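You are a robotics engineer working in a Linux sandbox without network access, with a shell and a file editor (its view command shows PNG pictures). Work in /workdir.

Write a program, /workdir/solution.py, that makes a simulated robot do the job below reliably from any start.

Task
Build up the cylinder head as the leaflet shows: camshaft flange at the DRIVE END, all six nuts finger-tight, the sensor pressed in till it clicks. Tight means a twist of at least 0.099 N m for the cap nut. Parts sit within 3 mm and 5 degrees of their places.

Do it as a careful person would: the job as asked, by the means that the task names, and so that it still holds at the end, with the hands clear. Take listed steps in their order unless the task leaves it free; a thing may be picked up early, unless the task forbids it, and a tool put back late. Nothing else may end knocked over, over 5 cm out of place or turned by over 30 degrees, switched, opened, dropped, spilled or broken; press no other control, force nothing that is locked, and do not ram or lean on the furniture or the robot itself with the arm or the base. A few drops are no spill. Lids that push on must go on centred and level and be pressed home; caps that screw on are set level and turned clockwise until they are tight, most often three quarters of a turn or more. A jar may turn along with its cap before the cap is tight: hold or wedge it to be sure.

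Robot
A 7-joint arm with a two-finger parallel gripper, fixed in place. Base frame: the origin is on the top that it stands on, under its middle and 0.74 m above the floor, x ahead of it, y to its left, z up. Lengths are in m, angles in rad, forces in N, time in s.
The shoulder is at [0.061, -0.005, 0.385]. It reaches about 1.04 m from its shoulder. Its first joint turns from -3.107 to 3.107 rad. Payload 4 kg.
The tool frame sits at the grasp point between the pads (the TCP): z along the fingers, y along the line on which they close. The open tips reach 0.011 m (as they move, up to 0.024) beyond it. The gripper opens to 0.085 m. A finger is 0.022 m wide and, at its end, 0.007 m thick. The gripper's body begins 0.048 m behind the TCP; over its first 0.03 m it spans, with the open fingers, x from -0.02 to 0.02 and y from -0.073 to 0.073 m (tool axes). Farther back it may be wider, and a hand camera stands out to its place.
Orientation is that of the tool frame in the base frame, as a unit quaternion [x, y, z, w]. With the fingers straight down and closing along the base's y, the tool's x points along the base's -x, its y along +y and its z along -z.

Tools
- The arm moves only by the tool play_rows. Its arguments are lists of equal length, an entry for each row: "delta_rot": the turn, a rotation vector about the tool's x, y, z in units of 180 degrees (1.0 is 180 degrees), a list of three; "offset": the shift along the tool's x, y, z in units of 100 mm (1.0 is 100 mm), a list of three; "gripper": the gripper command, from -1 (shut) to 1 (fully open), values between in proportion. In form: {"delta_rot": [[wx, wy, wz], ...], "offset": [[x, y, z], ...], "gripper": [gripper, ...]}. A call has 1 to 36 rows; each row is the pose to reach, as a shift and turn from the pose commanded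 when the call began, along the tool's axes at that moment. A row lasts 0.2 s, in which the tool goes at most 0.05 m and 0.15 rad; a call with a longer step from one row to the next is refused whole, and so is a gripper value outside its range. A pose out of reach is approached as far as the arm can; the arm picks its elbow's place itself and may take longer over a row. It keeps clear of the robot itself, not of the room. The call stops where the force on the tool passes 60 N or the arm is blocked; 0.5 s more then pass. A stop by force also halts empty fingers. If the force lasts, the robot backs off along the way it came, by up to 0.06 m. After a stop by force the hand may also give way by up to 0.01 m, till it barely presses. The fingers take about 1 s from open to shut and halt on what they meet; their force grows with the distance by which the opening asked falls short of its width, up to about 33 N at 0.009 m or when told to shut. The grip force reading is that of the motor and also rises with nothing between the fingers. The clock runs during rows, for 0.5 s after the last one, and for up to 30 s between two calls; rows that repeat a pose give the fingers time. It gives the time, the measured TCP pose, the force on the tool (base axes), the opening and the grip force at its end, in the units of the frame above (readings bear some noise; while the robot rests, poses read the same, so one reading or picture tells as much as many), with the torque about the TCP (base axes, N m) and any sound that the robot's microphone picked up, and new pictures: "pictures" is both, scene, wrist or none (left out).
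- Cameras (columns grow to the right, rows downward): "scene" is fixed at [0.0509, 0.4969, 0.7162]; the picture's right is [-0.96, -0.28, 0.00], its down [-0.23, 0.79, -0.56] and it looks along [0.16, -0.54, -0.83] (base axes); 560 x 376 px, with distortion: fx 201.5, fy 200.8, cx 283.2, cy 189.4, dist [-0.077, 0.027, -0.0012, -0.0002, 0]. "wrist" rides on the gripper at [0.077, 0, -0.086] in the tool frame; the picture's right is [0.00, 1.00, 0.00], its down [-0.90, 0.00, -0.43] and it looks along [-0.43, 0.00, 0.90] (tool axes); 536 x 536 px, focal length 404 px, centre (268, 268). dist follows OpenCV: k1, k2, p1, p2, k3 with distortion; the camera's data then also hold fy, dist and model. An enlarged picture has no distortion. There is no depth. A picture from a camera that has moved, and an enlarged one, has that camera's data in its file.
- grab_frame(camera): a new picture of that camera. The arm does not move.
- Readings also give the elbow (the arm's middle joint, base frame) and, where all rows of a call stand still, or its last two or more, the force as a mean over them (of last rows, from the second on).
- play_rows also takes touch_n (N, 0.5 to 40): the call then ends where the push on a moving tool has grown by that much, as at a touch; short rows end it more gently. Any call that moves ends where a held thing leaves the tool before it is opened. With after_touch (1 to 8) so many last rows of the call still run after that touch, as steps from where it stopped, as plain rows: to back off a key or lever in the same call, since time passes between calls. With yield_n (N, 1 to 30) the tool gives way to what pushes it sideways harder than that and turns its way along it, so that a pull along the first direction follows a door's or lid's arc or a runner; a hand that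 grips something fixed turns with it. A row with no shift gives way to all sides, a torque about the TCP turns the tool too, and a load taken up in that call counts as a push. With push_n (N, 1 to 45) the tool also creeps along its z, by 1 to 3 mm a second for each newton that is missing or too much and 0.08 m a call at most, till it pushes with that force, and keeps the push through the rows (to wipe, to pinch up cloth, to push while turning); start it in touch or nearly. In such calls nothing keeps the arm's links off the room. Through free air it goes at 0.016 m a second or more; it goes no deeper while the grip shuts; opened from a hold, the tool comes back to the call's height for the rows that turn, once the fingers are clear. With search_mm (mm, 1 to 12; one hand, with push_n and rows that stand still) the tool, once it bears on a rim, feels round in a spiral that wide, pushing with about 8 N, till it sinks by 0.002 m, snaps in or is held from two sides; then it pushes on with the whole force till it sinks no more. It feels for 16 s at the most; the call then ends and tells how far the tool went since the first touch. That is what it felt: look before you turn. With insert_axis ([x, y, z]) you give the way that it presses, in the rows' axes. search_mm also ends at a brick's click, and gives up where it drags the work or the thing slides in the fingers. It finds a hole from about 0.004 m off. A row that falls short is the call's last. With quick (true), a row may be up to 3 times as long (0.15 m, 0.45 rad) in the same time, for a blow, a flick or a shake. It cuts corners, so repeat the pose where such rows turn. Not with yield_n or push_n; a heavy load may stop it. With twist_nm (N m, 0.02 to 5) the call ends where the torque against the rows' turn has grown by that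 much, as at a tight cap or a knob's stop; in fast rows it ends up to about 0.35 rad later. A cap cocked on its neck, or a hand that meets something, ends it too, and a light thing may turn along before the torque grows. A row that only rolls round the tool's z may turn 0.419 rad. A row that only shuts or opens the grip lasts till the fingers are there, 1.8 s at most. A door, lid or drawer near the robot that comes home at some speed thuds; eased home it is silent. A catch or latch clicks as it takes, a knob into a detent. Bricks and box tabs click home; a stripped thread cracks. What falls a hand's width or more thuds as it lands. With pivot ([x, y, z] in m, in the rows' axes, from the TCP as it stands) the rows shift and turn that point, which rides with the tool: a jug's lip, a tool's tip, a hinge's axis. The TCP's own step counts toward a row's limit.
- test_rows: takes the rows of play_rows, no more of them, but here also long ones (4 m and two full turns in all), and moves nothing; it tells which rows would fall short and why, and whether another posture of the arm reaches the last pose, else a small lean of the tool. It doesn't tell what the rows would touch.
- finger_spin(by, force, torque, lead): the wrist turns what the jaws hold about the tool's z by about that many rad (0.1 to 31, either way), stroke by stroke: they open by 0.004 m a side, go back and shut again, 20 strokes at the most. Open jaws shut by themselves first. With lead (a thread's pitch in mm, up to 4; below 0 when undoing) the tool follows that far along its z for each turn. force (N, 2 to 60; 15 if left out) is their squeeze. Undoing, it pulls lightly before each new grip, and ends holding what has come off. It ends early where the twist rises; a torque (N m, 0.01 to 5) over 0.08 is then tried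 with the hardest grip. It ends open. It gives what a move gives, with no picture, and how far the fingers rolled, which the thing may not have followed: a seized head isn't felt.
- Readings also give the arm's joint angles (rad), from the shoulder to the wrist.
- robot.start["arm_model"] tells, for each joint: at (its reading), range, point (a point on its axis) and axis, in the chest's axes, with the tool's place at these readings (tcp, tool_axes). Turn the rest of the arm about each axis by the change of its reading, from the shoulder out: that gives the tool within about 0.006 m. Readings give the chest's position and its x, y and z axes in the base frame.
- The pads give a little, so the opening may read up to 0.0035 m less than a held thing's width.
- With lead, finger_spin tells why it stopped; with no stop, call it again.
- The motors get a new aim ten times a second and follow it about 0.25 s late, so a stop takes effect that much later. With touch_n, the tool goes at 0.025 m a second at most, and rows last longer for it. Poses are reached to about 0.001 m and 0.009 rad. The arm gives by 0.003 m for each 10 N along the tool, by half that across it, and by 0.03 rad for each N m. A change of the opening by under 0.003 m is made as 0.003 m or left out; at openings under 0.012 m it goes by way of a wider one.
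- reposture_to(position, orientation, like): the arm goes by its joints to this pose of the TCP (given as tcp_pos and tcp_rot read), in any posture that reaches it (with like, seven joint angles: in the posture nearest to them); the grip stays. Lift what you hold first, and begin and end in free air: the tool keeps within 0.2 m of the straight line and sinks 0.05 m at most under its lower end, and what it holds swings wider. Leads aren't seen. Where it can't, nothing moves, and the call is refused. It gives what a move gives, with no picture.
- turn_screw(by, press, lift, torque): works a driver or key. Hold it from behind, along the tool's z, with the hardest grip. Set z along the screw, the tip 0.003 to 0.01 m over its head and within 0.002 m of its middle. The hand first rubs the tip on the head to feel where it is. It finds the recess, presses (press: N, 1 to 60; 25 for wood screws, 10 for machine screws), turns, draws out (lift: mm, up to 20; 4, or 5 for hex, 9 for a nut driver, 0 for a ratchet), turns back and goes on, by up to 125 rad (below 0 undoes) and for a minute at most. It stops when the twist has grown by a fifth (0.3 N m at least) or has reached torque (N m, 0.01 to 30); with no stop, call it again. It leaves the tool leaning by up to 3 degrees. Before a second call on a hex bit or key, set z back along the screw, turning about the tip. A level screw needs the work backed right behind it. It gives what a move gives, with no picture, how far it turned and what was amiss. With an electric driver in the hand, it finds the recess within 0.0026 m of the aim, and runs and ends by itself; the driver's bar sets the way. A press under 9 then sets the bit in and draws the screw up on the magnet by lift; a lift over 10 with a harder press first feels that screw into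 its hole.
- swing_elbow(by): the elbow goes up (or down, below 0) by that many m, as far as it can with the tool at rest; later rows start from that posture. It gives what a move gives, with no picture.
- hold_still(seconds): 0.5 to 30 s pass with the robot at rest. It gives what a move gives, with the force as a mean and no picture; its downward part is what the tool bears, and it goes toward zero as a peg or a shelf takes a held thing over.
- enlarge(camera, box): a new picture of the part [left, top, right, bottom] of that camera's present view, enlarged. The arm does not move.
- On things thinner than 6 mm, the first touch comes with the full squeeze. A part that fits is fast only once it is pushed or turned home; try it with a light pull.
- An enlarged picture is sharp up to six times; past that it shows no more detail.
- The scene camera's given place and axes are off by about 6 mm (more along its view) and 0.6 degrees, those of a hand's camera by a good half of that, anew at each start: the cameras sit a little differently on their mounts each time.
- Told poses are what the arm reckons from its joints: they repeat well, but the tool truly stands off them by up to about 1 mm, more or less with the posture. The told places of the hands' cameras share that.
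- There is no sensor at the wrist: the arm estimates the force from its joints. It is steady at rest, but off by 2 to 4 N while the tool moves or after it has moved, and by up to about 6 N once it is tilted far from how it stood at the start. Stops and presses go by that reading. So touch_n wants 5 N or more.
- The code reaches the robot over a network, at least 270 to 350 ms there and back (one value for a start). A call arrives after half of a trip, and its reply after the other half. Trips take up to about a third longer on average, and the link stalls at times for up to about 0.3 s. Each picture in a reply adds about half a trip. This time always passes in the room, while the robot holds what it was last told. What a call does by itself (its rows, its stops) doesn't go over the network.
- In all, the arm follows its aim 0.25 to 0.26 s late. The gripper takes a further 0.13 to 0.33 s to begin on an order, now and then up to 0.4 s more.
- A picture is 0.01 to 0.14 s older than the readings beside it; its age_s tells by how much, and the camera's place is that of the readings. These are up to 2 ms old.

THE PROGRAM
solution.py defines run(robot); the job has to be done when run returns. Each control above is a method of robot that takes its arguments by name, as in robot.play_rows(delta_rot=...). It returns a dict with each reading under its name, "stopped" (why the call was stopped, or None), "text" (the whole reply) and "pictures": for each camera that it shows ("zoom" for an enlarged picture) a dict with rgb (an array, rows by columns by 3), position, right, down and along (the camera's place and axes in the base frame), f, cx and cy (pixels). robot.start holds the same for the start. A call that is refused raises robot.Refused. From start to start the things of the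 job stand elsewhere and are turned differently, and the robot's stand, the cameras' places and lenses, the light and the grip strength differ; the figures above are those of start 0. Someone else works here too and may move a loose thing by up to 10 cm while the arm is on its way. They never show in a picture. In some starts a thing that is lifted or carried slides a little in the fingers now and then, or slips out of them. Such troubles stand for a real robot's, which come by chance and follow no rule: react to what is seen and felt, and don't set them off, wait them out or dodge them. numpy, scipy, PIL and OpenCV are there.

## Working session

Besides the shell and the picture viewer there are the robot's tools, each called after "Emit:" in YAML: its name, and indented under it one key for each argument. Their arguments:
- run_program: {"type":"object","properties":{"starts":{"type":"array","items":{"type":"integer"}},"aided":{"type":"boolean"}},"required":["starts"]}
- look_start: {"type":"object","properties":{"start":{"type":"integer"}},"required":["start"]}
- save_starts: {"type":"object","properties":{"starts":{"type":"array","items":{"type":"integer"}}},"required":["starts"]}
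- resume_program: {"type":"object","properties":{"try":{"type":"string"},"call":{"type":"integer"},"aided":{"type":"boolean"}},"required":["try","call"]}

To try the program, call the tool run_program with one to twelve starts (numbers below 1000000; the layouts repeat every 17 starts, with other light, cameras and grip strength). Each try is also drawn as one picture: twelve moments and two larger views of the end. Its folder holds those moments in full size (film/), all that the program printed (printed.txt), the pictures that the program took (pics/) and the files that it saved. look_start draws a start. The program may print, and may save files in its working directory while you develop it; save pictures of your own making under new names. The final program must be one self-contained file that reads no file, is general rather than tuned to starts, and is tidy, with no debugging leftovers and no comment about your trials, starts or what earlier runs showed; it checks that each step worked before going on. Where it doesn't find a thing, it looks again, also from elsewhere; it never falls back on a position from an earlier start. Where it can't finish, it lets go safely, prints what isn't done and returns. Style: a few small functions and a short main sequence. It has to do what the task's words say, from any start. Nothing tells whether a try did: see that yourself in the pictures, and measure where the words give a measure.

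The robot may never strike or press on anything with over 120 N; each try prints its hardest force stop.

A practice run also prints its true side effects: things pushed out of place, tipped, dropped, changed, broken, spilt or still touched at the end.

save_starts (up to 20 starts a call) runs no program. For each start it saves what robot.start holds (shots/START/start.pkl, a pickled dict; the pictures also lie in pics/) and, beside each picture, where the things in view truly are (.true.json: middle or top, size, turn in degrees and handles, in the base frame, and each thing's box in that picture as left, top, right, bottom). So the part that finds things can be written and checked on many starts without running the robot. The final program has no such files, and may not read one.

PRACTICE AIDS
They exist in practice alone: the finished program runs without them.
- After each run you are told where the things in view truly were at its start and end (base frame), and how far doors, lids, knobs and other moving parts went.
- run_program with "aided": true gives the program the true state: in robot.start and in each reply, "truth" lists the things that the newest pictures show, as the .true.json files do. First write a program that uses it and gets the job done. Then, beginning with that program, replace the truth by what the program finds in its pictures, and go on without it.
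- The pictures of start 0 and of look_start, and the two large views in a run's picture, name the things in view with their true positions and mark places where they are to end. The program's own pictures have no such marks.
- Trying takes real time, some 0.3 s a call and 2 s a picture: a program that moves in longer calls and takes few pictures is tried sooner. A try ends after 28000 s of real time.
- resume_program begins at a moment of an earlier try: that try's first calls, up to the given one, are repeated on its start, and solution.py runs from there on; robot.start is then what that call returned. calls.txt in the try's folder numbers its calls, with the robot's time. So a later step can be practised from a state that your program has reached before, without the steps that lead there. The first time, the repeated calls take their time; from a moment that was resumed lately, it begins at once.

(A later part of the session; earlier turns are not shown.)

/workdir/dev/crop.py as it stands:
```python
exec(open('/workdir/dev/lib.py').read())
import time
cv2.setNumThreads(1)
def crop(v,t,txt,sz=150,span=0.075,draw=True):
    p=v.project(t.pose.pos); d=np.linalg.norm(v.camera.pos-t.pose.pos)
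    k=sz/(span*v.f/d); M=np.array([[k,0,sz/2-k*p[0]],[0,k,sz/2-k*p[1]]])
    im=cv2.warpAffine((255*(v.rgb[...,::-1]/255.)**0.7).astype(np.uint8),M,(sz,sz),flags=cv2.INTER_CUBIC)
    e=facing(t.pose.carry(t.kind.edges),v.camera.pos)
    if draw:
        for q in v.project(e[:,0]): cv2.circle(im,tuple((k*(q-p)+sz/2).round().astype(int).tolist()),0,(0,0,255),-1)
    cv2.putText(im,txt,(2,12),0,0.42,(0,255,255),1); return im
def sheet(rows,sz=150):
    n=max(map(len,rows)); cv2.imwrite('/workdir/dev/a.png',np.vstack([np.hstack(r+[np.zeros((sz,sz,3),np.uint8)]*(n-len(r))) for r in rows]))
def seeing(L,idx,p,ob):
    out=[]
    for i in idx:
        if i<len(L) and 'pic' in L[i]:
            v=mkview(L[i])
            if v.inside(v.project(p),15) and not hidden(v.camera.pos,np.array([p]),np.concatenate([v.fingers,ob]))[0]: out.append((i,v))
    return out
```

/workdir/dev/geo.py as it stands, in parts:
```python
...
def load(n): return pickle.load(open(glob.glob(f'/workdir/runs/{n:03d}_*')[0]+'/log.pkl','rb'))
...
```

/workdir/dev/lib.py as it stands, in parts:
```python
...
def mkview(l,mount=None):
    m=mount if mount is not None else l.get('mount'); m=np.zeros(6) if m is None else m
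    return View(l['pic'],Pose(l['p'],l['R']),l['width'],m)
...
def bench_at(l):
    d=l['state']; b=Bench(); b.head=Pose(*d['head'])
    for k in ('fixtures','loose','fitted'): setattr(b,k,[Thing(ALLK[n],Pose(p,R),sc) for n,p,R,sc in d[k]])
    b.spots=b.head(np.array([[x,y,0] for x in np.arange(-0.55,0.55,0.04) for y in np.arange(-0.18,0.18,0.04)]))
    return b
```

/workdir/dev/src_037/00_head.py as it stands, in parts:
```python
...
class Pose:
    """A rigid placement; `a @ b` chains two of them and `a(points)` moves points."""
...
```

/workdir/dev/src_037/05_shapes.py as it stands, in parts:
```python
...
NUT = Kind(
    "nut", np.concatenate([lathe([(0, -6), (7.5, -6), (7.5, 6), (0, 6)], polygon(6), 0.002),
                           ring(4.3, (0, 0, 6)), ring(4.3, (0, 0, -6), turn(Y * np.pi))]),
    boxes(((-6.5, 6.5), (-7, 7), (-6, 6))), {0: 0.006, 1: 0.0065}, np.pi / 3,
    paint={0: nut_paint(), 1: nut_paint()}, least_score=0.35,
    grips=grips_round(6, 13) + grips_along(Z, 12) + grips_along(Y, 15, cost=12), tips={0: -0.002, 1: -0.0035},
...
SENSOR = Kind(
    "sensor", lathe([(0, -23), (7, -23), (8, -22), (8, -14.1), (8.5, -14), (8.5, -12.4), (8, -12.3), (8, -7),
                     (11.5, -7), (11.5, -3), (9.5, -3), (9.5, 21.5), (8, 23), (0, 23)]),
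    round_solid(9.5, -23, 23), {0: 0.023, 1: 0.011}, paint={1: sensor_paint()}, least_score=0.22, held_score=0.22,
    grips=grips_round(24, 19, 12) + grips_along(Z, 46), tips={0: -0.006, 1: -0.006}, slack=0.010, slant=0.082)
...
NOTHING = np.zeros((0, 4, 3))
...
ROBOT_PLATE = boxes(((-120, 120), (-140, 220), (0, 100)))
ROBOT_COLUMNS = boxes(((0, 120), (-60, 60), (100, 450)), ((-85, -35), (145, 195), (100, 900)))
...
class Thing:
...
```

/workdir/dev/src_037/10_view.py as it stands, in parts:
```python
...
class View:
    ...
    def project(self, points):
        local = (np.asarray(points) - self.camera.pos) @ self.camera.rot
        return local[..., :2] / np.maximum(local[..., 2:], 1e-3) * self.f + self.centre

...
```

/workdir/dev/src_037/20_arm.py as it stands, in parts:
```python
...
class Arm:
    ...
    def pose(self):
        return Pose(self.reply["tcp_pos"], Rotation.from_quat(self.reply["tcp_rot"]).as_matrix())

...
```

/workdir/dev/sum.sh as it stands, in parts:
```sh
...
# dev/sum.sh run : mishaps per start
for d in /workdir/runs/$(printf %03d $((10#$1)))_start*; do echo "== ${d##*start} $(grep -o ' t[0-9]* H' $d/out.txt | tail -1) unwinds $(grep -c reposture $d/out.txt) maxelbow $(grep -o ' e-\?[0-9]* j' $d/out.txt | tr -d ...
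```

Emit:
run_program:
  starts: [121,86,90,138,79,80,81,82,85,103]

```text
start 121: the program ran to its end; ended at 1969 s after 828 calls; force stops 0; side effects: none; picture: runs/037_start121/film.png
truly, at the start (base frame, m): bucket tappet middle [0.313, -0.142, 0.016], turned 110.0 degrees; bucket tappet middle [0.245, -0.166, 0.016], turned -172.0 degrees; bucket tappet middle [0.382, -0.227, 0.016], turned 163.0 degrees; bucket tappet middle [0.141, -0.119, 0.013], turned 46.0 degrees; bucket tappet middle [0.446, -0.327, 0.013], turned 39.0 degrees; bucket tappet middle [0.285, -0.238, 0.016], turned 20.0 degrees; bucket tappet middle [0.171, -0.318, 0.013], turned -23.0 degrees; camshaft middle [0.409, 0.182, 0.034], turned 89.0 degrees; bearing cap middle [0.384, 0.729, 0.011], turned -10.0 degrees; bearing cap middle [0.423, 0.504, 0.014], turned 154.0 degrees; bearing cap middle [0.17, 0.428, 0.011], turned 167.0 degrees; cap nut middle [0.339, 0.535, 0.009], turned 132.0 degrees; cap nut middle [0.247, 0.567, 0.009], turned 144.0 degrees; cap nut middle [0.393, 0.575, 0.009], turned -180.0 degrees; cap nut middle [0.311, 0.613, 0.009], turned -13.0 degrees; cap nut middle [0.353, 0.595, 0.009], turned -138.0 degrees
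truly, at the end (base frame, m): bucket tappet middle [0.275, 0.286, 0.092], turned -130.0 degrees; bucket tappet middle [0.275, 0.134, 0.092], turned -91.0 degrees; bucket tappet middle [0.275, 0.358, 0.092], turned -30.0 degrees; bucket tappet middle [0.275, 0.098, 0.092], turned 159.0 degrees; bucket tappet middle [0.275, 0.25, 0.092], turned 125.0 degrees; bucket tappet middle [0.275, 0.322, 0.092], turned -3.0 degrees; bucket tappet middle [0.275, 0.062, 0.092], turned 112.0 degrees; camshaft middle [0.275, 0.197, 0.131], turned 90.0 degrees; bearing cap middle [0.275, 0.21, 0.142], turned 90.0 degrees; bearing cap middle [0.274, 0.022, 0.142], turned 90.0 degrees; bearing cap middle [0.275, 0.397, 0.142], turned -90.0 degrees; cap nut middle [0.301, 0.022, 0.159], turned 92.0 degrees; cap nut middle [0.249, 0.022, 0.159], turned 20.0 degrees; cap nut middle [0.249, 0.21, 0.159], turned 79.0 degrees; cap nut middle [0.301, 0.398, 0.159], turned 1.0 degrees; cap nut middle [0.301, 0.21, 0.159], turned -179.0 degrees
The cylinder head is built up.
 real 2410 calls 828

start 86: the program ran to its end; ended at 2806 s after 947 calls; force stops 4, the hardest at 80 N; side effects: none; picture: runs/037_start86/film.png
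truly, at the start (base frame, m): bucket tappet middle [0.36, -0.147, 0.016], turned -60.0 degrees; bucket tappet middle [0.498, -0.02, 0.013], turned 10.0 degrees; bucket tappet middle [0.499, -0.193, 0.013], turned 151.0 degrees; bucket tappet middle [0.426, -0.122, 0.016], turned 80.0 degrees; bucket tappet middle [0.383, -0.271, 0.013], turned -2.0 degrees; bucket tappet middle [0.285, -0.314, 0.013], turned -40.0 degrees; bucket tappet middle [0.172, 0.243, 0.013], turned -22.0 degrees; bucket tappet middle [0.145, -0.138, 0.013], turned -25.0 degrees; camshaft middle [0.393, 0.177, 0.034], turned 86.0 degrees; bearing cap middle [0.306, 0.686, 0.013], turned 124.0 degrees; bearing cap middle [0.099, 0.549, 0.011], turned 0.0 degrees; bearing cap middle [0.359, 0.536, 0.014], turned 172.0 degrees; cap nut middle [0.315, 0.445, 0.006], turned -127.0 degrees; cap nut middle [0.259, 0.493, 0.009], turned 175.0 degrees; cap nut middle [0.245, 0.535, 0.009], turned -104.0 degrees; cap nut middle [0.313, 0.532, 0.009], turned -76.0 degrees
truly, at the end (base frame, m): bucket tappet middle [0.275, 0.17, 0.092], turned -152.0 degrees; bucket tappet middle [0.275, 0.098, 0.092], turned -174.0 degrees; bucket tappet middle [0.275, 0.134, 0.092], turned 111.0 degrees; camshaft middle [0.275, 0.198, 0.131], turned 90.0 degrees; bearing cap middle [0.274, 0.398, 0.142], turned 91.0 degrees; bearing cap middle [0.274, 0.21, 0.142], turned 90.0 degrees; bearing cap middle [0.274, 0.023, 0.142], turned -90.0 degrees; cap nut middle [0.249, 0.398, 0.159], turned 138.0 degrees; cap nut middle [0.249, 0.022, 0.159], turned 79.0 degrees; cap nut middle [0.301, 0.398, 0.159], turned -63.0 degrees; cap nut middle [0.301, 0.21, 0.159], turned -150.0 degrees; cap nut middle [0.301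, 0.022, 0.159], turned 142.0 degrees; cap nut middle [0.249, 0.21, 0.159], turned 109.0 degrees; camshaft rest middle [0.393, 0.187, 0.019], turned 86.0 degrees
e force on the tool passed its limit at 80 N (the readings are from after the stop); the commanded pose is now the measured one; trying again
the sensor did not come up with the fingers; trying again
stopped in row 8: the force on the tool passed its limit at 70 N (the readings are from after the stop); the commanded pose is now the measured one; trying again
stopped in row 10: the force on the tool passed its limit at 60 N (the readings are from after the stop); the commanded pose is now the measured one; trying again
Stopped: the sensor would not go into its place. Not fitted: {'sensor': 1}
 real 3575 calls 947

start 90: the program ran to its end; ended at 1815 s after 759 calls; force stops 0; side effects: none; picture: runs/037_start90/film.png
truly, at the start (base frame, m): bucket tappet middle [0.35, -0.085, 0.016], turned 35.0 degrees; bucket tappet middle [0.349, -0.184, 0.016], turned -6.0 degrees; bucket tappet middle [0.356, -0.279, 0.013], turned -125.0 degrees; bucket tappet middle [0.408, -0.023, 0.013], turned 139.0 degrees; bucket tappet middle [0.443, -0.273, 0.013], turned -67.0 degrees; bucket tappet middle [0.306, -0.265, 0.013], turned 1.0 degrees; bucket tappet middle [0.195, -0.11, 0.014], turned -38.0 degrees; bucket tappet middle [0.242, -0.255, 0.015], turned 90.0 degrees; camshaft middle [0.502, 0.21, 0.021], turned 93.0 degrees; bearing cap middle [0.359, 0.441, 0.013], turned 10.0 degrees; bearing cap middle [0.288, 0.679, 0.013], turned 148.0 degrees; bearing cap middle [0.189, 0.5, 0.011], turned -5.0 degrees; cap nut middle [0.401, 0.441, 0.006], turned -20.0 degrees; cap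 nut middle [0.332, 0.537, 0.009], turned 104.0 degrees; camshaft sensor middle [0.389, 0.087, 0.011], turned -38.0 degrees; camshaft rest middle [0.44, 0.211, 0.019], turned 90.0 degrees
truly, at the end (base frame, m): bucket tappet middle [0.275, 0.322, 0.092], turned 155.0 degrees; bucket tappet middle [0.275, 0.358, 0.092], turned -118.0 degrees; bucket tappet middle [0.275, 0.25, 0.092], turned 151.0 degrees; bucket tappet middle [0.275, 0.286, 0.092], turned -153.0 degrees; camshaft middle [0.275, 0.197, 0.131], turned 90.0 degrees; bearing cap middle [0.275, 0.398, 0.142], turned -90.0 degrees; bearing cap middle [0.275, 0.21, 0.142], turned -91.0 degrees; cap nut middle [0.301, 0.398, 0.159], turned -92.0 degrees; cap nut middle [0.249, 0.398, 0.159], turned 16.0 degrees; cap nut middle [0.301, 0.21, 0.159], turned -64.0 degrees; camshaft sensor middle [0.229, 0.34, 0.102], turned 54.0 degrees; cylinder head leaflet middle [-0.019, 0.54, 0.133], turned 90.0 degrees; camshaft rest middle [0.44, 0.204, 0.019], turned 91.0 degrees
The cylinder head is built up.
 real 2260 calls 759

start 138: the program ran to its end; ended at 1969 s after 817 calls; force stops 0; side effects: none; picture: runs/037_start138/film.png
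truly, at the start (base frame, m): bucket tappet middle [0.313, -0.142, 0.016], turned 110.0 degrees; bucket tappet middle [0.245, -0.166, 0.016], turned -172.0 degrees; bucket tappet middle [0.382, -0.227, 0.016], turned 163.0 degrees; bucket tappet middle [0.141, -0.119, 0.013], turned 46.0 degrees; bucket tappet middle [0.446, -0.327, 0.013], turned 39.0 degrees; bucket tappet middle [0.285, -0.238, 0.016], turned 20.0 degrees; bucket tappet middle [0.171, -0.318, 0.013], turned -23.0 degrees; camshaft middle [0.409, 0.182, 0.034], turned 89.0 degrees; bearing cap middle [0.384, 0.729, 0.011], turned -10.0 degrees; bearing cap middle [0.423, 0.504, 0.014], turned 154.0 degrees; bearing cap middle [0.17, 0.428, 0.011], turned 167.0 degrees; cap nut middle [0.393, 0.575, 0.009], turned -180.0 degrees; cap nut middle [0.311, 0.613, 0.009], turned -13.0 degrees; cap nut middle [0.353, 0.595, 0.009], turned -138.0 degrees; cap nut middle [0.223, 0.693, 0.006], turned -173.0 degrees; camshaft sensor middle [0.194, 0.156, 0.011], turned -36.0 degrees
truly, at the end (base frame, m): bucket tappet middle [0.275, 0.286, 0.092], turned -150.0 degrees; bucket tappet middle [0.275, 0.358, 0.092], turned -29.0 degrees; bucket tappet middle [0.275, 0.25, 0.092], turned -176.0 degrees; bucket tappet middle [0.275, 0.322, 0.092], turned -3.0 degrees; camshaft middle [0.275, 0.197, 0.131], turned 90.0 degrees; bearing cap middle [0.275, 0.21, 0.142], turned 90.0 degrees; bearing cap middle [0.274, 0.398, 0.142], turned 90.0 degrees; cap nut middle [0.301, 0.398, 0.159], turned 175.0 degrees; cap nut middle [0.301, 0.21, 0.159], turned -153.0 degrees; cap nut middle [0.249, 0.398, 0.159], turned 46.0 degrees; camshaft sensor middle [0.229, 0.34, 0.102], turned 79.0 degrees; cylinder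 head leaflet middle [0.002, 0.467, 0.133], turned 82.0 degrees; camshaft rest middle [0.409, 0.192, 0.019], turned 89.0 degrees
The cylinder head is built up.
 real 2339 calls 817

start 79: the program ran to its end; ended at 1692 s after 695 calls; force stops 0; side effects: none; picture: runs/037_start79/film.png
truly, at the start (base frame, m): bucket tappet middle [0.382, -0.397, 0.013], turned 49.0 degrees; bucket tappet middle [0.041, -0.469, 0.015], turned 36.0 degrees; bucket tappet middle [0.308, -0.457, 0.013], turned 94.0 degrees; bucket tappet middle [0.207, -0.585, 0.013], turned 87.0 degrees; bucket tappet middle [0.018, -0.316, 0.013], turned -56.0 degrees; bucket tappet middle [0.373, -0.225, 0.013], turned -163.0 degrees; bucket tappet middle [0.08, -0.553, 0.013], turned 10.0 degrees; bucket tappet middle [0.07, -0.195, 0.013], turned -105.0 degrees; camshaft middle [0.453, -0.24, 0.034], turned 45.0 degrees; bearing cap middle [0.576, -0.003, 0.013], turned 81.0 degrees; bearing cap middle [0.76, 0.051, 0.014], turned -38.0 degrees; cap nut middle [0.579, 0.134, 0.009], turned 31.0 degrees; cap nut middle [0.599, 0.066, 0.009], turned 87.0 degrees; cap nut middle [0.647, 0.041, 0.009], turned -144.0 degrees; cap nut middle [0.557, 0.22, 0.006], turned 37.0 degrees; cap nut middle [0.765, 0.124, 0.006], turned -31.0 degrees
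truly, at the end (base frame, m): bucket tappet middle [0.422, -0.037, 0.092], turned -145.0 degrees; bucket tappet middle [0.289, -0.171, 0.092], turned 158.0 degrees; bucket tappet middle [0.315, -0.145, 0.092], turned -129.0 degrees; bucket tappet middle [0.371, -0.089, 0.092], turned -169.0 degrees; bucket tappet middle [0.238, -0.221, 0.092], turned -102.0 degrees; bucket tappet middle [0.447, -0.012, 0.092], turned -71.0 degrees; bucket tappet middle [0.263, -0.196, 0.092], turned 145.0 degrees; bucket tappet middle [0.396, -0.063, 0.092], turned -21.0 degrees; camshaft middle [0.334, -0.126, 0.131], turned 45.0 degrees; bearing cap middle [0.209, -0.25, 0.142], turned 45.0 degrees; bearing cap middle [0.475, 0.016, 0.142], turned 45.0 degrees; bearing cap middle [0.343, -0.116, 0.142], turned -135.0 degrees; cap nut middle [0.192, -0.231, 0.159], turned -29.0 degrees; cap nut middle [0.325, -0.098, 0.159], turned 31.0 degrees; cap nut middle [0.228, -0.268, 0.159], turned 104.0 degrees; cap nut middle [0.494, -0.002, 0.159], turned -16.0 degrees
the bearing cap is not where it was; trying again
the nut slipped out of the fingers; trying again
The cylinder head is built up.
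 real 2062 calls 695

start 80: the program ran to its end; ended at 1768 s after 710 calls; force stops 0; side effects: none; picture: runs/037_start80/film.png
truly, at the start (base frame, m): bucket tappet middle [0.121, -0.492, 0.013], turned 4.0 degrees; bucket tappet middle [0.274, -0.424, 0.016], turned -104.0 degrees; bucket tappet middle [0.196, -0.312, 0.016], turned -26.0 degrees; bucket tappet middle [0.248, -0.343, 0.016], turned -95.0 degrees; bucket tappet middle [0.116, -0.279, 0.016], turned -139.0 degrees; bucket tappet middle [0.052, -0.386, 0.013], turned 74.0 degrees; bucket tappet middle [0.202, -0.526, 0.013], turned 177.0 degrees; bucket tappet middle [0.146, -0.385, 0.016], turned 9.0 degrees; camshaft middle [0.513, -0.149, 0.034], turned 38.0 degrees; bearing cap middle [0.888, 0.217, 0.011], turned -111.0 degrees; bearing cap middle [0.73, 0.339, 0.011], turned -75.0 degrees; bearing cap middle [0.827, 0.135, 0.014], turned -8.0 degrees; cap nut middle [0.719, -0.001, 0.007], turned 144.0 degrees; cap nut middle [0.675, 0.09, 0.009], turned 101.0 degrees; cap nut middle [0.758, 0.08, 0.009], turned -94.0 degrees; cap nut middle [0.677, 0.169, 0.009], turned 106.0 degrees
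truly, at the end (base frame, m): bucket tappet middle [0.493, 0.033, 0.092], turned 125.0 degrees; bucket tappet middle [0.36, -0.1, 0.092], turned -27.0 degrees; bucket tappet middle [0.518, 0.058, 0.092], turned 140.0 degrees; bucket tappet middle [0.335, -0.125, 0.092], turned -32.0 degrees; bucket tappet middle [0.442, -0.018, 0.092], turned -49.0 degrees; bucket tappet middle [0.309, -0.151, 0.092], turned -120.0 degrees; bucket tappet middle [0.385, -0.075, 0.092], turned -48.0 degrees; bucket tappet middle [0.467, 0.008, 0.092], turned 116.0 degrees; camshaft middle [0.405, -0.055, 0.131], turned 45.0 degrees; bearing cap middle [0.547, 0.087, 0.142], turned 45.0 degrees; bearing cap middle [0.414, -0.046, 0.142], turned -135.0 degrees; bearing cap middle [0.281, -0.179, 0.142], turned -135.0 degrees; cap nut middle [0.528, 0.105, 0.159], turned -177.0 degrees; cap nut middle [0.432, -0.064, 0.159], turned -17.0 degrees; cap nut middle [0.299, -0.197, 0.159], turned -136.0 degrees; cap nut middle [0.395, -0.028, 0.159], turned -147.0 degrees
The cylinder head is built up.
 real 2182 calls 710

start 81: the program ran to its end; ended at 1678 s after 677 calls; force stops 0; side effects: none; picture: runs/037_start81/film.png
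truly, at the start (base frame, m): bucket tappet middle [0.134, -0.263, 0.016], turned -75.0 degrees; bucket tappet middle [0.288, -0.361, 0.016], turned 114.0 degrees; bucket tappet middle [0.224, -0.288, 0.016], turned -87.0 degrees; bucket tappet middle [0.109, -0.427, 0.013], turned -171.0 degrees; bucket tappet middle [0.018, -0.261, 0.013], turned -128.0 degrees; bucket tappet middle [0.19, -0.237, 0.016], turned 124.0 degrees; bucket tappet middle [0.37, -0.219, 0.013], turned 160.0 degrees; bucket tappet middle [0.219, -0.181, 0.016], turned 24.0 degrees; camshaft middle [0.576, -0.117, 0.034], turned 45.0 degrees; bearing cap middle [0.634, 0.288, 0.013], turned 70.0 degrees; bearing cap middle [0.816, 0.143, 0.014], turned 35.0 degrees; bearing cap middle [0.836, 0.339, 0.011], turned -145.0 degrees; cap nut middle [0.769, 0.105, 0.009], turned -5.0 degrees; cap nut middle [0.734, 0.188, 0.009], turned 8.0 degrees; cap nut middle [0.793, 0.211, 0.009], turned 88.0 degrees; cap nut middle [0.688, 0.227, 0.009], turned -49.0 degrees
truly, at the end (base frame, m): bucket tappet middle [0.395, -0.064, 0.092], turned 63.0 degrees; bucket tappet middle [0.369, -0.09, 0.092], turned -4.0 degrees; bucket tappet middle [0.477, 0.018, 0.092], turned 6.0 degrees; bucket tappet middle [0.42, -0.039, 0.092], turned -64.0 degrees; bucket tappet middle [0.344, -0.116, 0.092], turned 9.0 degrees; bucket tappet middle [0.502, 0.043, 0.092], turned -145.0 degrees; bucket tappet middle [0.554, 0.094, 0.092], turned 100.0 degrees; bucket tappet middle [0.528, 0.069, 0.092], turned 144.0 degrees; camshaft middle [0.44, -0.02, 0.131], turned 45.0 degrees; bearing cap middle [0.582, 0.122, 0.142], turned 46.0 degrees; bearing cap middle [0.45, -0.01, 0.142], turned -135.0 degrees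; bearing cap middle [0.316, -0.144, 0.142], turned 45.0 degrees; cap nut middle [0.467, -0.029, 0.159], turned -18.0 degrees; cap nut middle [0.564, 0.141, 0.159], turned 3.0 degrees; cap nut middle [0.298, -0.125, 0.159], turned 3.0 degrees; cap nut middle [0.431, 0.008, 0.159], turned 2.0 degrees
the tappet is not home; trying again
The cylinder head is built up.
 real 2041 calls 677

start 82: the program ran to its end; ended at 1664 s after 662 calls; force stops 0; side effects: none; picture: runs/037_start82/film.png
truly, at the start (base frame, m): bucket tappet middle [0.11, -0.452, 0.013], turned -82.0 degrees; bucket tappet middle [0.198, -0.377, 0.016], turned 31.0 degrees; bucket tappet middle [0.377, -0.385, 0.013], turned 117.0 degrees; bucket tappet middle [0.35, -0.256, 0.013], turned -121.0 degrees; bucket tappet middle [0.444, -0.333, 0.013], turned 43.0 degrees; bucket tappet middle [0.273, -0.355, 0.016], turned -7.0 degrees; bucket tappet middle [0.281, -0.278, 0.016], turned 131.0 degrees; bucket tappet middle [0.112, -0.212, 0.013], turned -63.0 degrees; camshaft middle [0.524, -0.169, 0.034], turned 45.0 degrees; bearing cap middle [0.756, 0.054, 0.014], turned -167.0 degrees; bearing cap middle [0.688, 0.119, 0.014], turned 51.0 degrees; bearing cap middle [0.885, 0.194, 0.011], turned 6.0 degrees; camshaft sensor middle [0.159, -0.292, 0.014], turned 66.0 degrees; camshaft rest middle [0.531, -0.162, 0.019], turned 45.0 degrees; sensor stand middle [0.223, -0.261, 0.012], turned 45.0 degrees
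truly, at the end (base frame, m): bucket tappet middle [0.442, -0.018, 0.092], turned -170.0 degrees; bucket tappet middle [0.518, 0.058, 0.092], turned -31.0 degrees; bucket tappet middle [0.467, 0.008, 0.092], turned 105.0 degrees; bucket tappet middle [0.493, 0.033, 0.092], turned -76.0 degrees; camshaft middle [0.405, -0.055, 0.131], turned 45.0 degrees; bearing cap middle [0.413, -0.047, 0.142], turned 45.0 degrees; bearing cap middle [0.281, -0.178, 0.142], turned 45.0 degrees; bearing cap middle [0.547, 0.087, 0.142], turned -135.0 degrees; cap nut middle [0.262, -0.161, 0.159], turned -147.0 degrees; cap nut middle [0.432, -0.064, 0.159], turned 16.0 degrees; cap nut middle [0.395, -0.028, 0.159], turned 34.0 degrees; cap nut middle [0.528, 0.105, 0.159], turned 123.0 degrees; cap nut middle [0.565, 0.068, 0.159], turned 44.0 degrees; cap nut middle [0.299, -0.197, 0.159], turned -60.0 degrees; camshaft sensor middle [0.473, 0.078, 0.102], turned 53.0 degrees; camshaft rest middle [0.53, -0.162, 0.019], turned 45.0 degrees
The cylinder head is built up.
 real 1965 calls 662

start 85: the program ran to its end; ended at 1753 s after 705 calls; force stops 0; side effects: none; picture: runs/037_start85/film.png
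truly, at the start (base frame, m): bucket tappet middle [0.505, -0.169, 0.016], turned -159.0 degrees; bucket tappet middle [0.389, -0.349, 0.013], turned -80.0 degrees; bucket tappet middle [0.433, -0.189, 0.016], turned -93.0 degrees; bucket tappet middle [0.312, -0.278, 0.016], turned -126.0 degrees; bucket tappet middle [0.276, -0.183, 0.016], turned 174.0 degrees; bucket tappet middle [0.54, -0.277, 0.013], turned 99.0 degrees; bucket tappet middle [0.366, -0.203, 0.016], turned 55.0 degrees; bucket tappet middle [0.452, -0.247, 0.016], turned 88.0 degrees; camshaft middle [0.487, 0.122, 0.034], turned 86.0 degrees; bearing cap middle [0.505, 0.463, 0.014], turned -74.0 degrees; bearing cap middle [0.279, 0.572, 0.014], turned -102.0 degrees; bearing cap middle [0.464, 0.544, 0.014], turned 39.0 degrees; cap nut middle [0.306, 0.519, 0.009], turned 104.0 degrees; cap nut middle [0.295, 0.638, 0.006], turned -93.0 degrees; cap nut middle [0.487, 0.653, 0.006], turned -98.0 degrees; cap nut middle [0.348, 0.691, 0.006], turned -27.0 degrees
truly, at the end (base frame, m): bucket tappet middle [0.325, 0.236, 0.092], turned 85.0 degrees; bucket tappet middle [0.325, 0.272, 0.092], turned -120.0 degrees; bucket tappet middle [0.325, 0.308, 0.092], turned 177.0 degrees; bucket tappet middle [0.324, 0.2, 0.092], turned -166.0 degrees; camshaft middle [0.325, 0.148, 0.131], turned 90.0 degrees; bearing cap middle [0.325, 0.348, 0.142], turned -90.0 degrees; bearing cap middle [0.325, 0.16, 0.142], turned -90.0 degrees; bearing cap middle [0.325, -0.028, 0.142], turned 90.0 degrees; cap nut middle [0.351, 0.16, 0.159], turned 148.0 degrees; cap nut middle [0.299, 0.348, 0.159], turned 168.0 degrees; cap nut middle [0.351, 0.348, 0.159], turned -92.0 degrees; camshaft sensor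 middle [0.279, 0.29, 0.102], turned 68.0 degrees; cylinder head leaflet middle [0.031, 0.478, 0.133], turned 82.0 degrees; camshaft rest middle [0.487, 0.132, 0.019], turned 86.0 degrees
the sensor slipped out of the fingers; trying again
The cylinder head is built up.
 real 2152 calls 705

start 103: the program ran to its end; ended at 2069 s after 894 calls; force stops 0; side effects: none; picture: runs/037_start103/film.png
truly, at the start (base frame, m): bucket tappet middle [0.36, -0.146, 0.016], turned -60.0 degrees; bucket tappet middle [0.498, -0.02, 0.013], turned 10.0 degrees; bucket tappet middle [0.499, -0.193, 0.013], turned 151.0 degrees; bucket tappet middle [0.427, -0.122, 0.016], turned 80.0 degrees; bucket tappet middle [0.383, -0.271, 0.013], turned -2.0 degrees; bucket tappet middle [0.285, -0.314, 0.013], turned -40.0 degrees; bucket tappet middle [0.172, 0.243, 0.013], turned -22.0 degrees; bucket tappet middle [0.145, -0.138, 0.013], turned -25.0 degrees; camshaft middle [0.393, 0.177, 0.034], turned 86.0 degrees; bearing cap middle [0.306, 0.686, 0.013], turned 124.0 degrees; bearing cap middle [0.098, 0.549, 0.011], turned 0.0 degrees; bearing cap middle [0.359, 0.536, 0.014], turned 172.0 degrees; camshaft sensor middle [0.208, -0.041, 0.014], turned 121.0 degrees; camshaft rest middle [0.393, 0.187, 0.019], turned 86.0 degrees
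truly, at the end (base frame, m): bucket tappet middle [0.275, 0.062, 0.092], turned 44.0 degrees; bucket tappet middle [0.275, 0.286, 0.092], turned 115.0 degrees; bucket tappet middle [0.275, 0.25, 0.092], turned 93.0 degrees; bucket tappet middle [0.275, 0.322, 0.092], turned -128.0 degrees; bucket tappet middle [0.274, 0.358, 0.092], turned -79.0 degrees; camshaft middle [0.275, 0.197, 0.131], turned 90.0 degrees; bearing cap middle [0.275, 0.398, 0.142], turned -90.0 degrees; bearing cap middle [0.275, 0.022, 0.142], turned 90.0 degrees; bearing cap middle [0.275, 0.211, 0.142], turned -90.0 degrees; cap nut middle [0.301, 0.398, 0.159], turned -137.0 degrees; cap nut middle [0.05, 0.188, 0.007], turned -18.0 degrees; cap nut middle [0.249, 0.21, 0.159], turned -42.0 degrees; cap nut middle [0.301, 0.21, 0.159], turned -152.0 degrees; camshaft sensor middle [0.208, -0.041, 0.014], turned 121.0 degrees; cylinder head leaflet middle [-0.072, 0.539, 0.133], turned 92.0 degrees; camshaft rest middle [0.393, 0.187, 0.019], turned 86.0 degrees
the nut slipped out of the fingers; trying again
the nut did not come up with the fingers; trying again
the nut did not come up with the fingers; trying again
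the nut is not where it was; trying again
the nut is not where it was; trying again
the nut is not where it was; trying again
Stopped: no nut is to be seen. Not fitted: {'nut': 1, 'sensor': 1}
 real 2449 calls 894
```

```bash
cd /workdir; f=runs/037_start86/out.txt; n=$(grep -n "plan sensor" $f | head -1 | cut -d: -f1); sed -n "$n,\$p" $f | grep -E "^[a-zA-Z]|plan|grip<grasp|passed its limit|reposture" | sed 's/mean force.*//; s/(the readings.*//; s/; trying again//; s/the force on the tool passed its limit/LIMIT/' | cut -c1-140 | head -70
```

```text
 plan sensor q1 [-250,67,13] ax[84,50,-20] s0.66 c32 w19 True False
  [723] grip<grasp  n1 t1741 H[-258.4,65.7,29.2] L54 F[-1,-3,-1] w22.9 e-16 j[0.3,0.9,2.8] 
the sensor did not come up with the fingers
 plan sensor q1 [-223,35,12] ax[49,87,-8] s0.39 c40 w0 True False
 plan sensor q1 [-223,34,12] ax[41,91,-8] s0.39 c39 w0 True False
 plan sensor q1 [-223,30,11] ax[33,94,-8] s0.39 c36 w0 True False
 plan sensor q1 [-223,12,11] ax[27,96,-8] s0.39 c26 w0 True False
 plan sensor q1 [-223,-13,11] ax[39,92,-8] s0.39 c39 w0 True False
 plan sensor q1 [-224,-24,11] ax[32,94,-8] s0.39 c18 w0 True False
 plan sensor q1 [-224,-2,11] ax[23,97,-8] s0.39 c51 w50 False False
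 plan sensor q1 [-222,-3,11] ax[32,94,-8] s0.39 c41 w0 True False
 plan sensor q1 [-222,-9,11] ax[32,94,-8] s0.39 c42 w0 True False
 plan sensor q1 [-223,-45,11] ax[16,98,-8] s0.39 c42 w0 True False
 plan sensor q1 [-222,-45,11] ax[23,97,-8] s0.39 c38 w0 True False
  [843] travel<approach  n14 t2322 H[-251.5,-14.8,161.6] L47 F[-1,-5,4] w9.2 e-6 j[-0.5,0.9,-0.3] stops so far: 1, the hardest at 67 N | sto
stopped in row 14: LIMIT at 67 N 
 plan sensor q1 [-223,-45,11] ax[23,97,-8] s0.39 c38 w0 True False
  [851] travel<approach  n8 t2370 H[-254.0,-17.2,156.3] L47 F[2,-2,3] w2.9 e-4 j[-0.5,0.9,-0.2] stops so far: 2, the hardest at 80 N | stopp
stopped in row 8: LIMIT at 80 N 
 plan sensor q1 [-223,-45,11] ax[23,97,-8] s0.39 c39 w0 True False
 plan sensor q1 [-223,-47,11] ax[23,97,-8] s0.39 c53 w48 False False
  [874] grip<grasp  n1 t2459 H[-233.7,-56.6,28.6] L29 F[11,4,4] w32.3 e-5 j[-0.6,0.4,-0.2] 
the sensor did not come up with the fingers
 plan sensor q1 [-224,-46,11] ax[46,89,-8] s0.45 c32 w0 True False
 plan sensor q1 [-224,-46,11] ax[39,92,-8] s0.45 c31 w0 True False
 plan sensor q1 [-224,-46,11] ax[46,88,-8] s0.45 c33 w0 True False
 plan sensor q1 [-224,-46,11] ax[38,92,-8] s0.45 c33 w0 True False
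  [925] travel<approach  n8 t2693 H[-250.0,-9.5,164.8] L47 F[0,-5,2] w5.9 e-6 j[-0.5,0.9,-0.3] stops so far: 3, the hardest at 80 N | stoppe
stopped in row 8: LIMIT at 70 N 
 plan sensor q1 [-225,-46,10] ax[38,92,-8] s0.45 c83 w46 False False
 plan sensor q1 [-224,-46,9] ax[43,90,-8] s0.45 c28 w0 True False
  [935] travel<approach  n11 t2750 H[-244.3,-6.5,170.3] L46 F[-1,-3,2] w0.0 e-3 j[-0.6,0.9,-0.2] stops so far: 4, the hardest at 80 N | stop
stopped in row 10: LIMIT at 60 N 
 plan sensor q1 [-224,-46,9] ax[43,90,-8] s0.45 c29 w0 True False
Stopped: the sensor would not go into its place. Not fitted: {'sensor': 1}
```

```bash
cd /workdir; f=runs/037_start103/out.txt; n=$(grep -n "slipped" $f | head -1 | cut -d: -f1); sed -n "$((n-12)),\$p" $f | grep -E "^[a-zA-Z]|plan|grip<grasp|carry|passed its limit|reposture|find nut: +q|locate" | sed 's/mean force.*//; s/(the readings.*//; s/; trying again//; s/ e[-0-9]* j\[[^]]*\]//' | cut -c1-150 | head -40
```

```text
 plan nut q0 [282,16,8] ax[0,0,100] s0.44 c1 w13 True True
 locate nut q0 [283,16,10] ax[0,0,100] s0.53 d[0,1,1,0,0,4]
 find nut:  q0 [282,16,9] ax[0,0,100] s0.53
  [305] grip<grasp  n1 t678 H[282.6,15.6,32.4] L0 F[-2,0,0] w12.9 
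  [307] travel<carry  n17 t682 H[69.9,118.6,122.1] L1 F[-2,1,0] w0.0 heard: thud | stopped in row 11: the held thing left the tool; the commanded pose
the nut slipped out of the fingers
 find nut:  q0 [234,-35,15] ax[0,0,100] s0.41
 find nut:  q0 [234,-31,24] ax[0,0,100] s0.38
 locate nut q0 [70,116,100] ax[0,0,100] s0.00 d[2,0,0,-9,2,0]
 find nut:  q1 [381,-30,15] ax[-100,7,0] s0.36
 find nut:  q0 [328,25,24] ax[0,0,100] s0.39;  q0 [381,-30,20] ax[0,0,100] s0.37
 plan nut q0 [328,25,24] ax[0,0,100] s0.39 c2 w13 True True
 locate nut q0 [328,26,20] ax[0,0,100] s0.46 d[-2,0,-4,0,0,-29]
 find nut:  q0 [329,26,20] ax[0,0,100] s0.45
  [336] grip<grasp  n1 t751 H[328.3,26.0,41.5] L0 F[-2,1,0] w0.0 
the nut did not come up with the fingers
 find nut:  q0 [324,30,20] ax[0,0,100] s0.41
 plan nut q0 [324,30,20] ax[0,0,100] s0.41 c4 w13 True True
 locate nut q0 [323,28,16] ax[0,0,100] s0.50 d[2,-2,-4,0,0,-202]
 find nut:  q0 [322,28,16] ax[0,0,100] s0.55
 plan nut q0 [322,28,16] ax[0,0,100] s0.41 c10 w13 True True
 locate nut q0 [324,28,14] ax[0,0,100] s0.33 d[0,2,-2,0,0,-212]
 find nut:  q0 [325,32,15] ax[0,0,100] s0.50
  [355] grip<grasp  n1 t792 H[324.7,31.8,38.7] L0 F[-2,1,2] w0.0 
the nut did not come up with the fingers
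 find nut:  q0 [324,29,19] ax[0,0,100] s0.41
 plan nut q0 [324,29,19] ax[0,0,100] s0.41 c8 w13 True True
 locate nut q0 [327,29,16] ax[0,0,100] s0.53 d[0,3,-4,0,0,199]
 find nut:  q0 [328,29,17] ax[0,0,100] s0.54
 plan nut q0 [328,29,17] ax[0,0,100] s0.41 c10 w13 True True
 locate nut q0 [323,28,13] ax[0,0,100] s0.46 d[1,-4,-3,0,0,-24]
  [373] grip<grasp  n1 t830 H[322.9,28.3,35.7] L0 F[-2,1,0] w13.2 
  [375] travel<carry  n22 t836 H[-0.2,26.2,213.3] L0 F[-2,1,0] w12.9 
 plan nut q0 [380,-29,8] ax[0,0,100] s0.43 c2 w13 True True
 locate nut q0 [380,-30,10] ax[0,0,100] s0.49 d[1,0,1,0,0,226]
 find nut:  q0 [380,-30,8] ax[0,0,100] s0.45
 plan nut q0 [380,-30,10] ax[0,0,100] s0.43 c2 w13 True True
 locate nut q0 [381,-30,10] ax[0,0,100] s0.54 d[0,0,0,0,0,-19]
 find nut:  q0 [381,-30,10] ax[0,0,100] s0.54
  [474] grip<grasp  n1 t1067 H[380.7,-30.2,32.5] L0 F[-1,0,0] w12.9 
```

```bash
cd /workdir; f=runs/037_start86/out.txt; grep -E "feel<shove|plan sensor" $f | sed 's/mean force.*//; s/ e[-0-9]* j\[[^]]*\]//; s/: the force on.*/ TOUCH/; s/feel<shove //; s/ t[0-9]* H/ H/' | cut -c1-110 | head -40; grep "pic .* view_spot" $f | tail -3; grep -n -A22 "slipped" runs/037_start103/out.txt | grep pic
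```

```text
 plan sensor q1 [-250,67,13] ax[84,50,-20] s0.66 c32 w19 True False
 plan sensor q1 [-223,35,12] ax[49,87,-8] s0.39 c40 w0 True False
  [746] touch_n=8 n6 H[-245.4,62.0,28.5] L48 F[1,-1,1] w0.0 
  [747] touch_n=12 n11 H[-246.3,41.3,29.0] L48 F[-1,-2,1] w0.0 stopped in row 4 TOUCH
 plan sensor q1 [-223,34,12] ax[41,91,-8] s0.39 c39 w0 True False
  [758] touch_n=8 n6 H[-244.8,60.2,28.1] L48 F[-1,-2,0] w0.0 
  [759] touch_n=12 n11 H[-245.8,40.3,29.0] L48 F[0,-2,0] w0.0 stopped in row 4 TOUCH
 plan sensor q1 [-223,30,11] ax[33,94,-8] s0.39 c36 w0 True False
  [769] touch_n=8 n6 H[-244.4,58.9,26.9] L48 F[0,-2,1] w0.0 
  [770] touch_n=12 n11 H[-245.7,25.3,28.0] L48 F[0,-3,-1] w0.0 stopped in row 5 TOUCH
 plan sensor q1 [-223,12,11] ax[27,96,-8] s0.39 c26 w0 True False
  [779] touch_n=8 n6 H[-240.7,53.2,27.5] L46 F[0,-1,-1] w0.0 
  [780] touch_n=12 n11 H[-241.4,1.4,28.5] L46 F[0,-3,-1] w0.0 stopped in row 7 TOUCH
 plan sensor q1 [-223,-13,11] ax[39,92,-8] s0.39 c39 w0 True False
  [791] touch_n=8 n6 H[-246.0,34.4,27.9] L47 F[0,-3,0] w0.0 
  [792] touch_n=12 n8 H[-246.8,-14.6,28.2] L47 F[1,-3,-1] w0.0 stopped in row 7 TOUCH
 plan sensor q1 [-224,-24,11] ax[32,94,-8] s0.39 c18 w0 True False
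  [801] touch_n=8 n6 H[-238.5,-86.9,30.6] L43 F[-1,-1,0] w0.0 
  [802] touch_n=12 n5 H[-237.9,-45.1,30.8] L43 F[0,-2,-1] w0.0 
 plan sensor q1 [-224,-2,11] ax[23,97,-8] s0.39 c51 w50 False False
 plan sensor q1 [-222,-3,11] ax[32,94,-8] s0.39 c41 w0 True False
  [814] touch_n=8 n6 H[-245.3,51.4,27.7] L46 F[0,-2,0] w0.0 
  [815] touch_n=12 n8 H[-245.9,7.6,28.6] L46 F[-1,-2,-2] w0.0 stopped in row 6 TOUCH
 plan sensor q1 [-222,-9,11] ax[32,94,-8] s0.39 c42 w0 True False
  [824] touch_n=8 n6 H[-245.5,32.8,28.3] L44 F[-2,-2,-1] w0.0 
  [825] touch_n=12 n8 H[-246.3,-38.0,29.0] L44 F[-7,-6,3] w0.0 
 plan sensor q1 [-223,-45,11] ax[16,98,-8] s0.39 c42 w0 True False
  [834] touch_n=8 n6 H[-247.9,7.4,28.7] L45 F[-1,-1,0] w0.0 
  [835] touch_n=12 n5 H[-248.1,-34.1,28.6] L45 F[-1,-1,1] w0.0 
 plan sensor q1 [-222,-45,11] ax[23,97,-8] s0.39 c38 w0 True False
 plan sensor q1 [-223,-45,11] ax[23,97,-8] s0.39 c38 w0 True False
 plan sensor q1 [-223,-45,11] ax[23,97,-8] s0.39 c39 w0 True False
  [860] touch_n=8 n6 H[-246.7,9.3,27.6] L46 F[-1,-2,-1] w0.0 stops so far: 2, the hardest at 80 N
  [861] touch_n=12 n5 H[-246.9,-32.3,28.4] L45 F[-4,-3,2] w0.0 stops so far: 2, the hardest at 80 N
 plan sensor q1 [-223,-47,11] ax[23,97,-8] s0.39 c53 w48 False False
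 plan sensor q1 [-224,-46,11] ax[46,89,-8] s0.45 c32 w0 True False
  [893] touch_n=8 n6 H[-240.7,-84.0,28.8] L46 F[0,-2,1] w0.0 stops so far: 2, the hardest at 80 N
  [894] touch_n=12 n14 H[-241.0,-80.2,29.5] L46 F[1,-1,0] w0.0 stops so far: 2, the hardest at 80 N | stopped 
 plan sensor q1 [-224,-46,11] ax[39,92,-8] s0.45 c31 w0 True False
  [905] touch_n=8 n6 H[-240.9,-84.0,28.4] L46 F[1,-2,1] w0.0 stops so far: 2, the hardest at 80 N
  [938] pic 155 view_spot
  [940] pic 156 view_spot
  [942] pic 157 view_spot
404-  [310] pic 65 view_spot
406-  [312] pic 66 view_spot
408-  [314] pic 67 view_spot
415-  [316] pic 68 view_spot
417-  [318] pic 69 view_spot
419-  [320] pic 70 view_spot
421-  [322] pic 71 view_spot
423-  [324] pic 72 view_spot
```

```bash
cd /workdir; export OMP_NUM_THREADS=1 OPENBLAS_NUM_THREADS=1; cat > dev/t.py <<'E'
exec(open('dev/crop.py').read())
L=load(37,86); b=bench_at(L[155]); rows=[]
def T(p): return Thing(SENSOR,Pose(b.head(np.array(p)/1000)))
i0=[i for i,l in enumerate(L) if l.get('call',0)>723][0]
rows.append([crop(mkview(L[i]),T((-250,67,13)),str(i),260,0.2,False) for i in (i0-4,i0-1,i0+3,i0+4)])
rows.append([crop(mkview(L[i]),T((-224,-46,9)),str(i),260,0.2,False) for i in (155,156,157)])
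L=load(37,103); b=bench_at(L[65]); t=Thing(NUT,Pose([0.05,0.188,0.007]))
rows.append([crop(v,t,str(i),260,0.35,True) for i,v in seeing(L,range(60,len(L)-1),t.pose.pos,NOTHING)[:4]])
sheet(rows,260)
E
python3 dev/t.py
```

```text
(no output)
```

View /workdir/dev/a.png

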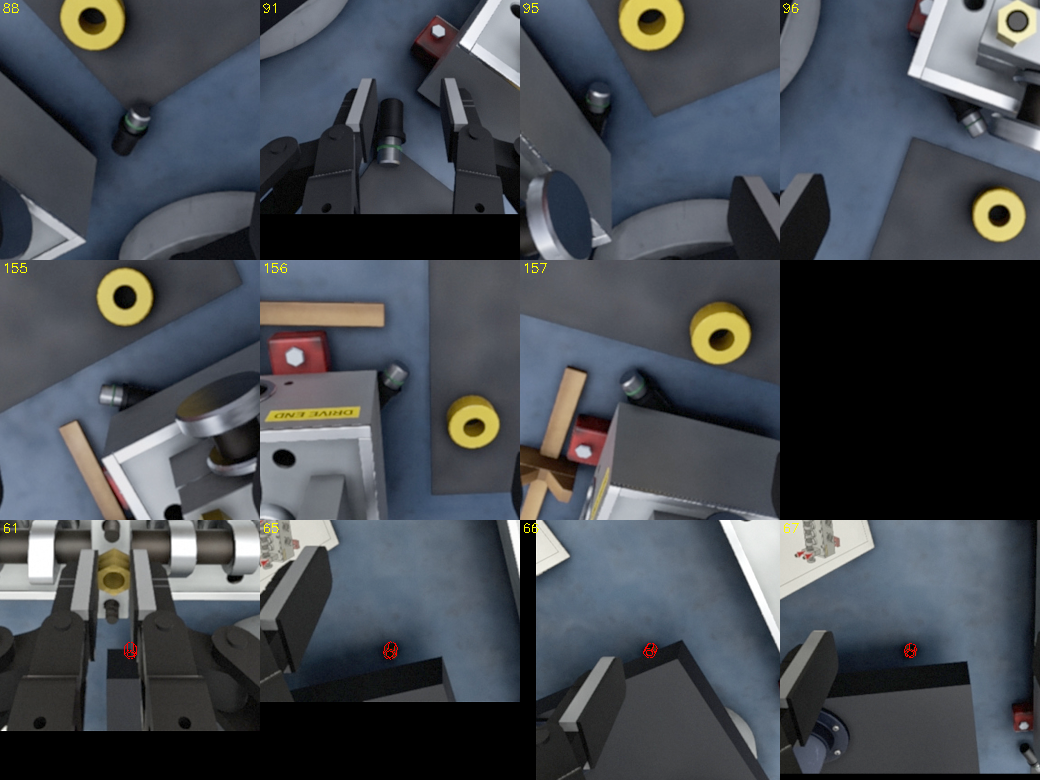

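```bash
cd /workdir; export OMP_NUM_THREADS=1 OPENBLAS_NUM_THREADS=1; cat > dev/t.py <<'E'
exec(open('dev/crop.py').read())
L=load(37,103); b=bench_at(L[65]); t=Thing(NUT,Pose([0.05,0.188,0.007]))
S=seeing(L,range(65,len(L)-1),t.pose.pos,NOTHING); print([i for i,v in S])
def full(i):
    v=mkview(L[i]); im=(255*(v.rgb[...,::-1]/255.)**0.6).astype(np.uint8).copy()
    for B in np.concatenate([ROBOT_PLATE,ROBOT_COLUMNS[1:]]):
        for a in range(3):
            o=[k for k in range(3) if k!=a]
            for s1,s2 in itertools.product((1,-1),(1,-1)):
                P=B[0]+s1*B[1+o[0]]+s2*B[1+o[1]]+np.linspace(-1,1,60)[:,None]*B[1+a]
                for p in v.project(P):
                    if abs(p).max()<2000: cv2.circle(im,(int(p[0]),int(p[1])),1,(0,0,255),-1)
    return cv2.resize(im,(400,400),interpolation=cv2.INTER_AREA)
sheet([[crop(v,t,str(i),400,0.15,False) for i,v in S[:3]],[full(i) for i in (65,67,68)]],400)
E
python3 dev/t.py
```

```text
[65, 66, 67, 68, 75, 96, 97, 103, 110, 112, 121, 128, 135, 142, 143, 150, 151, 158, 159, 166]
```

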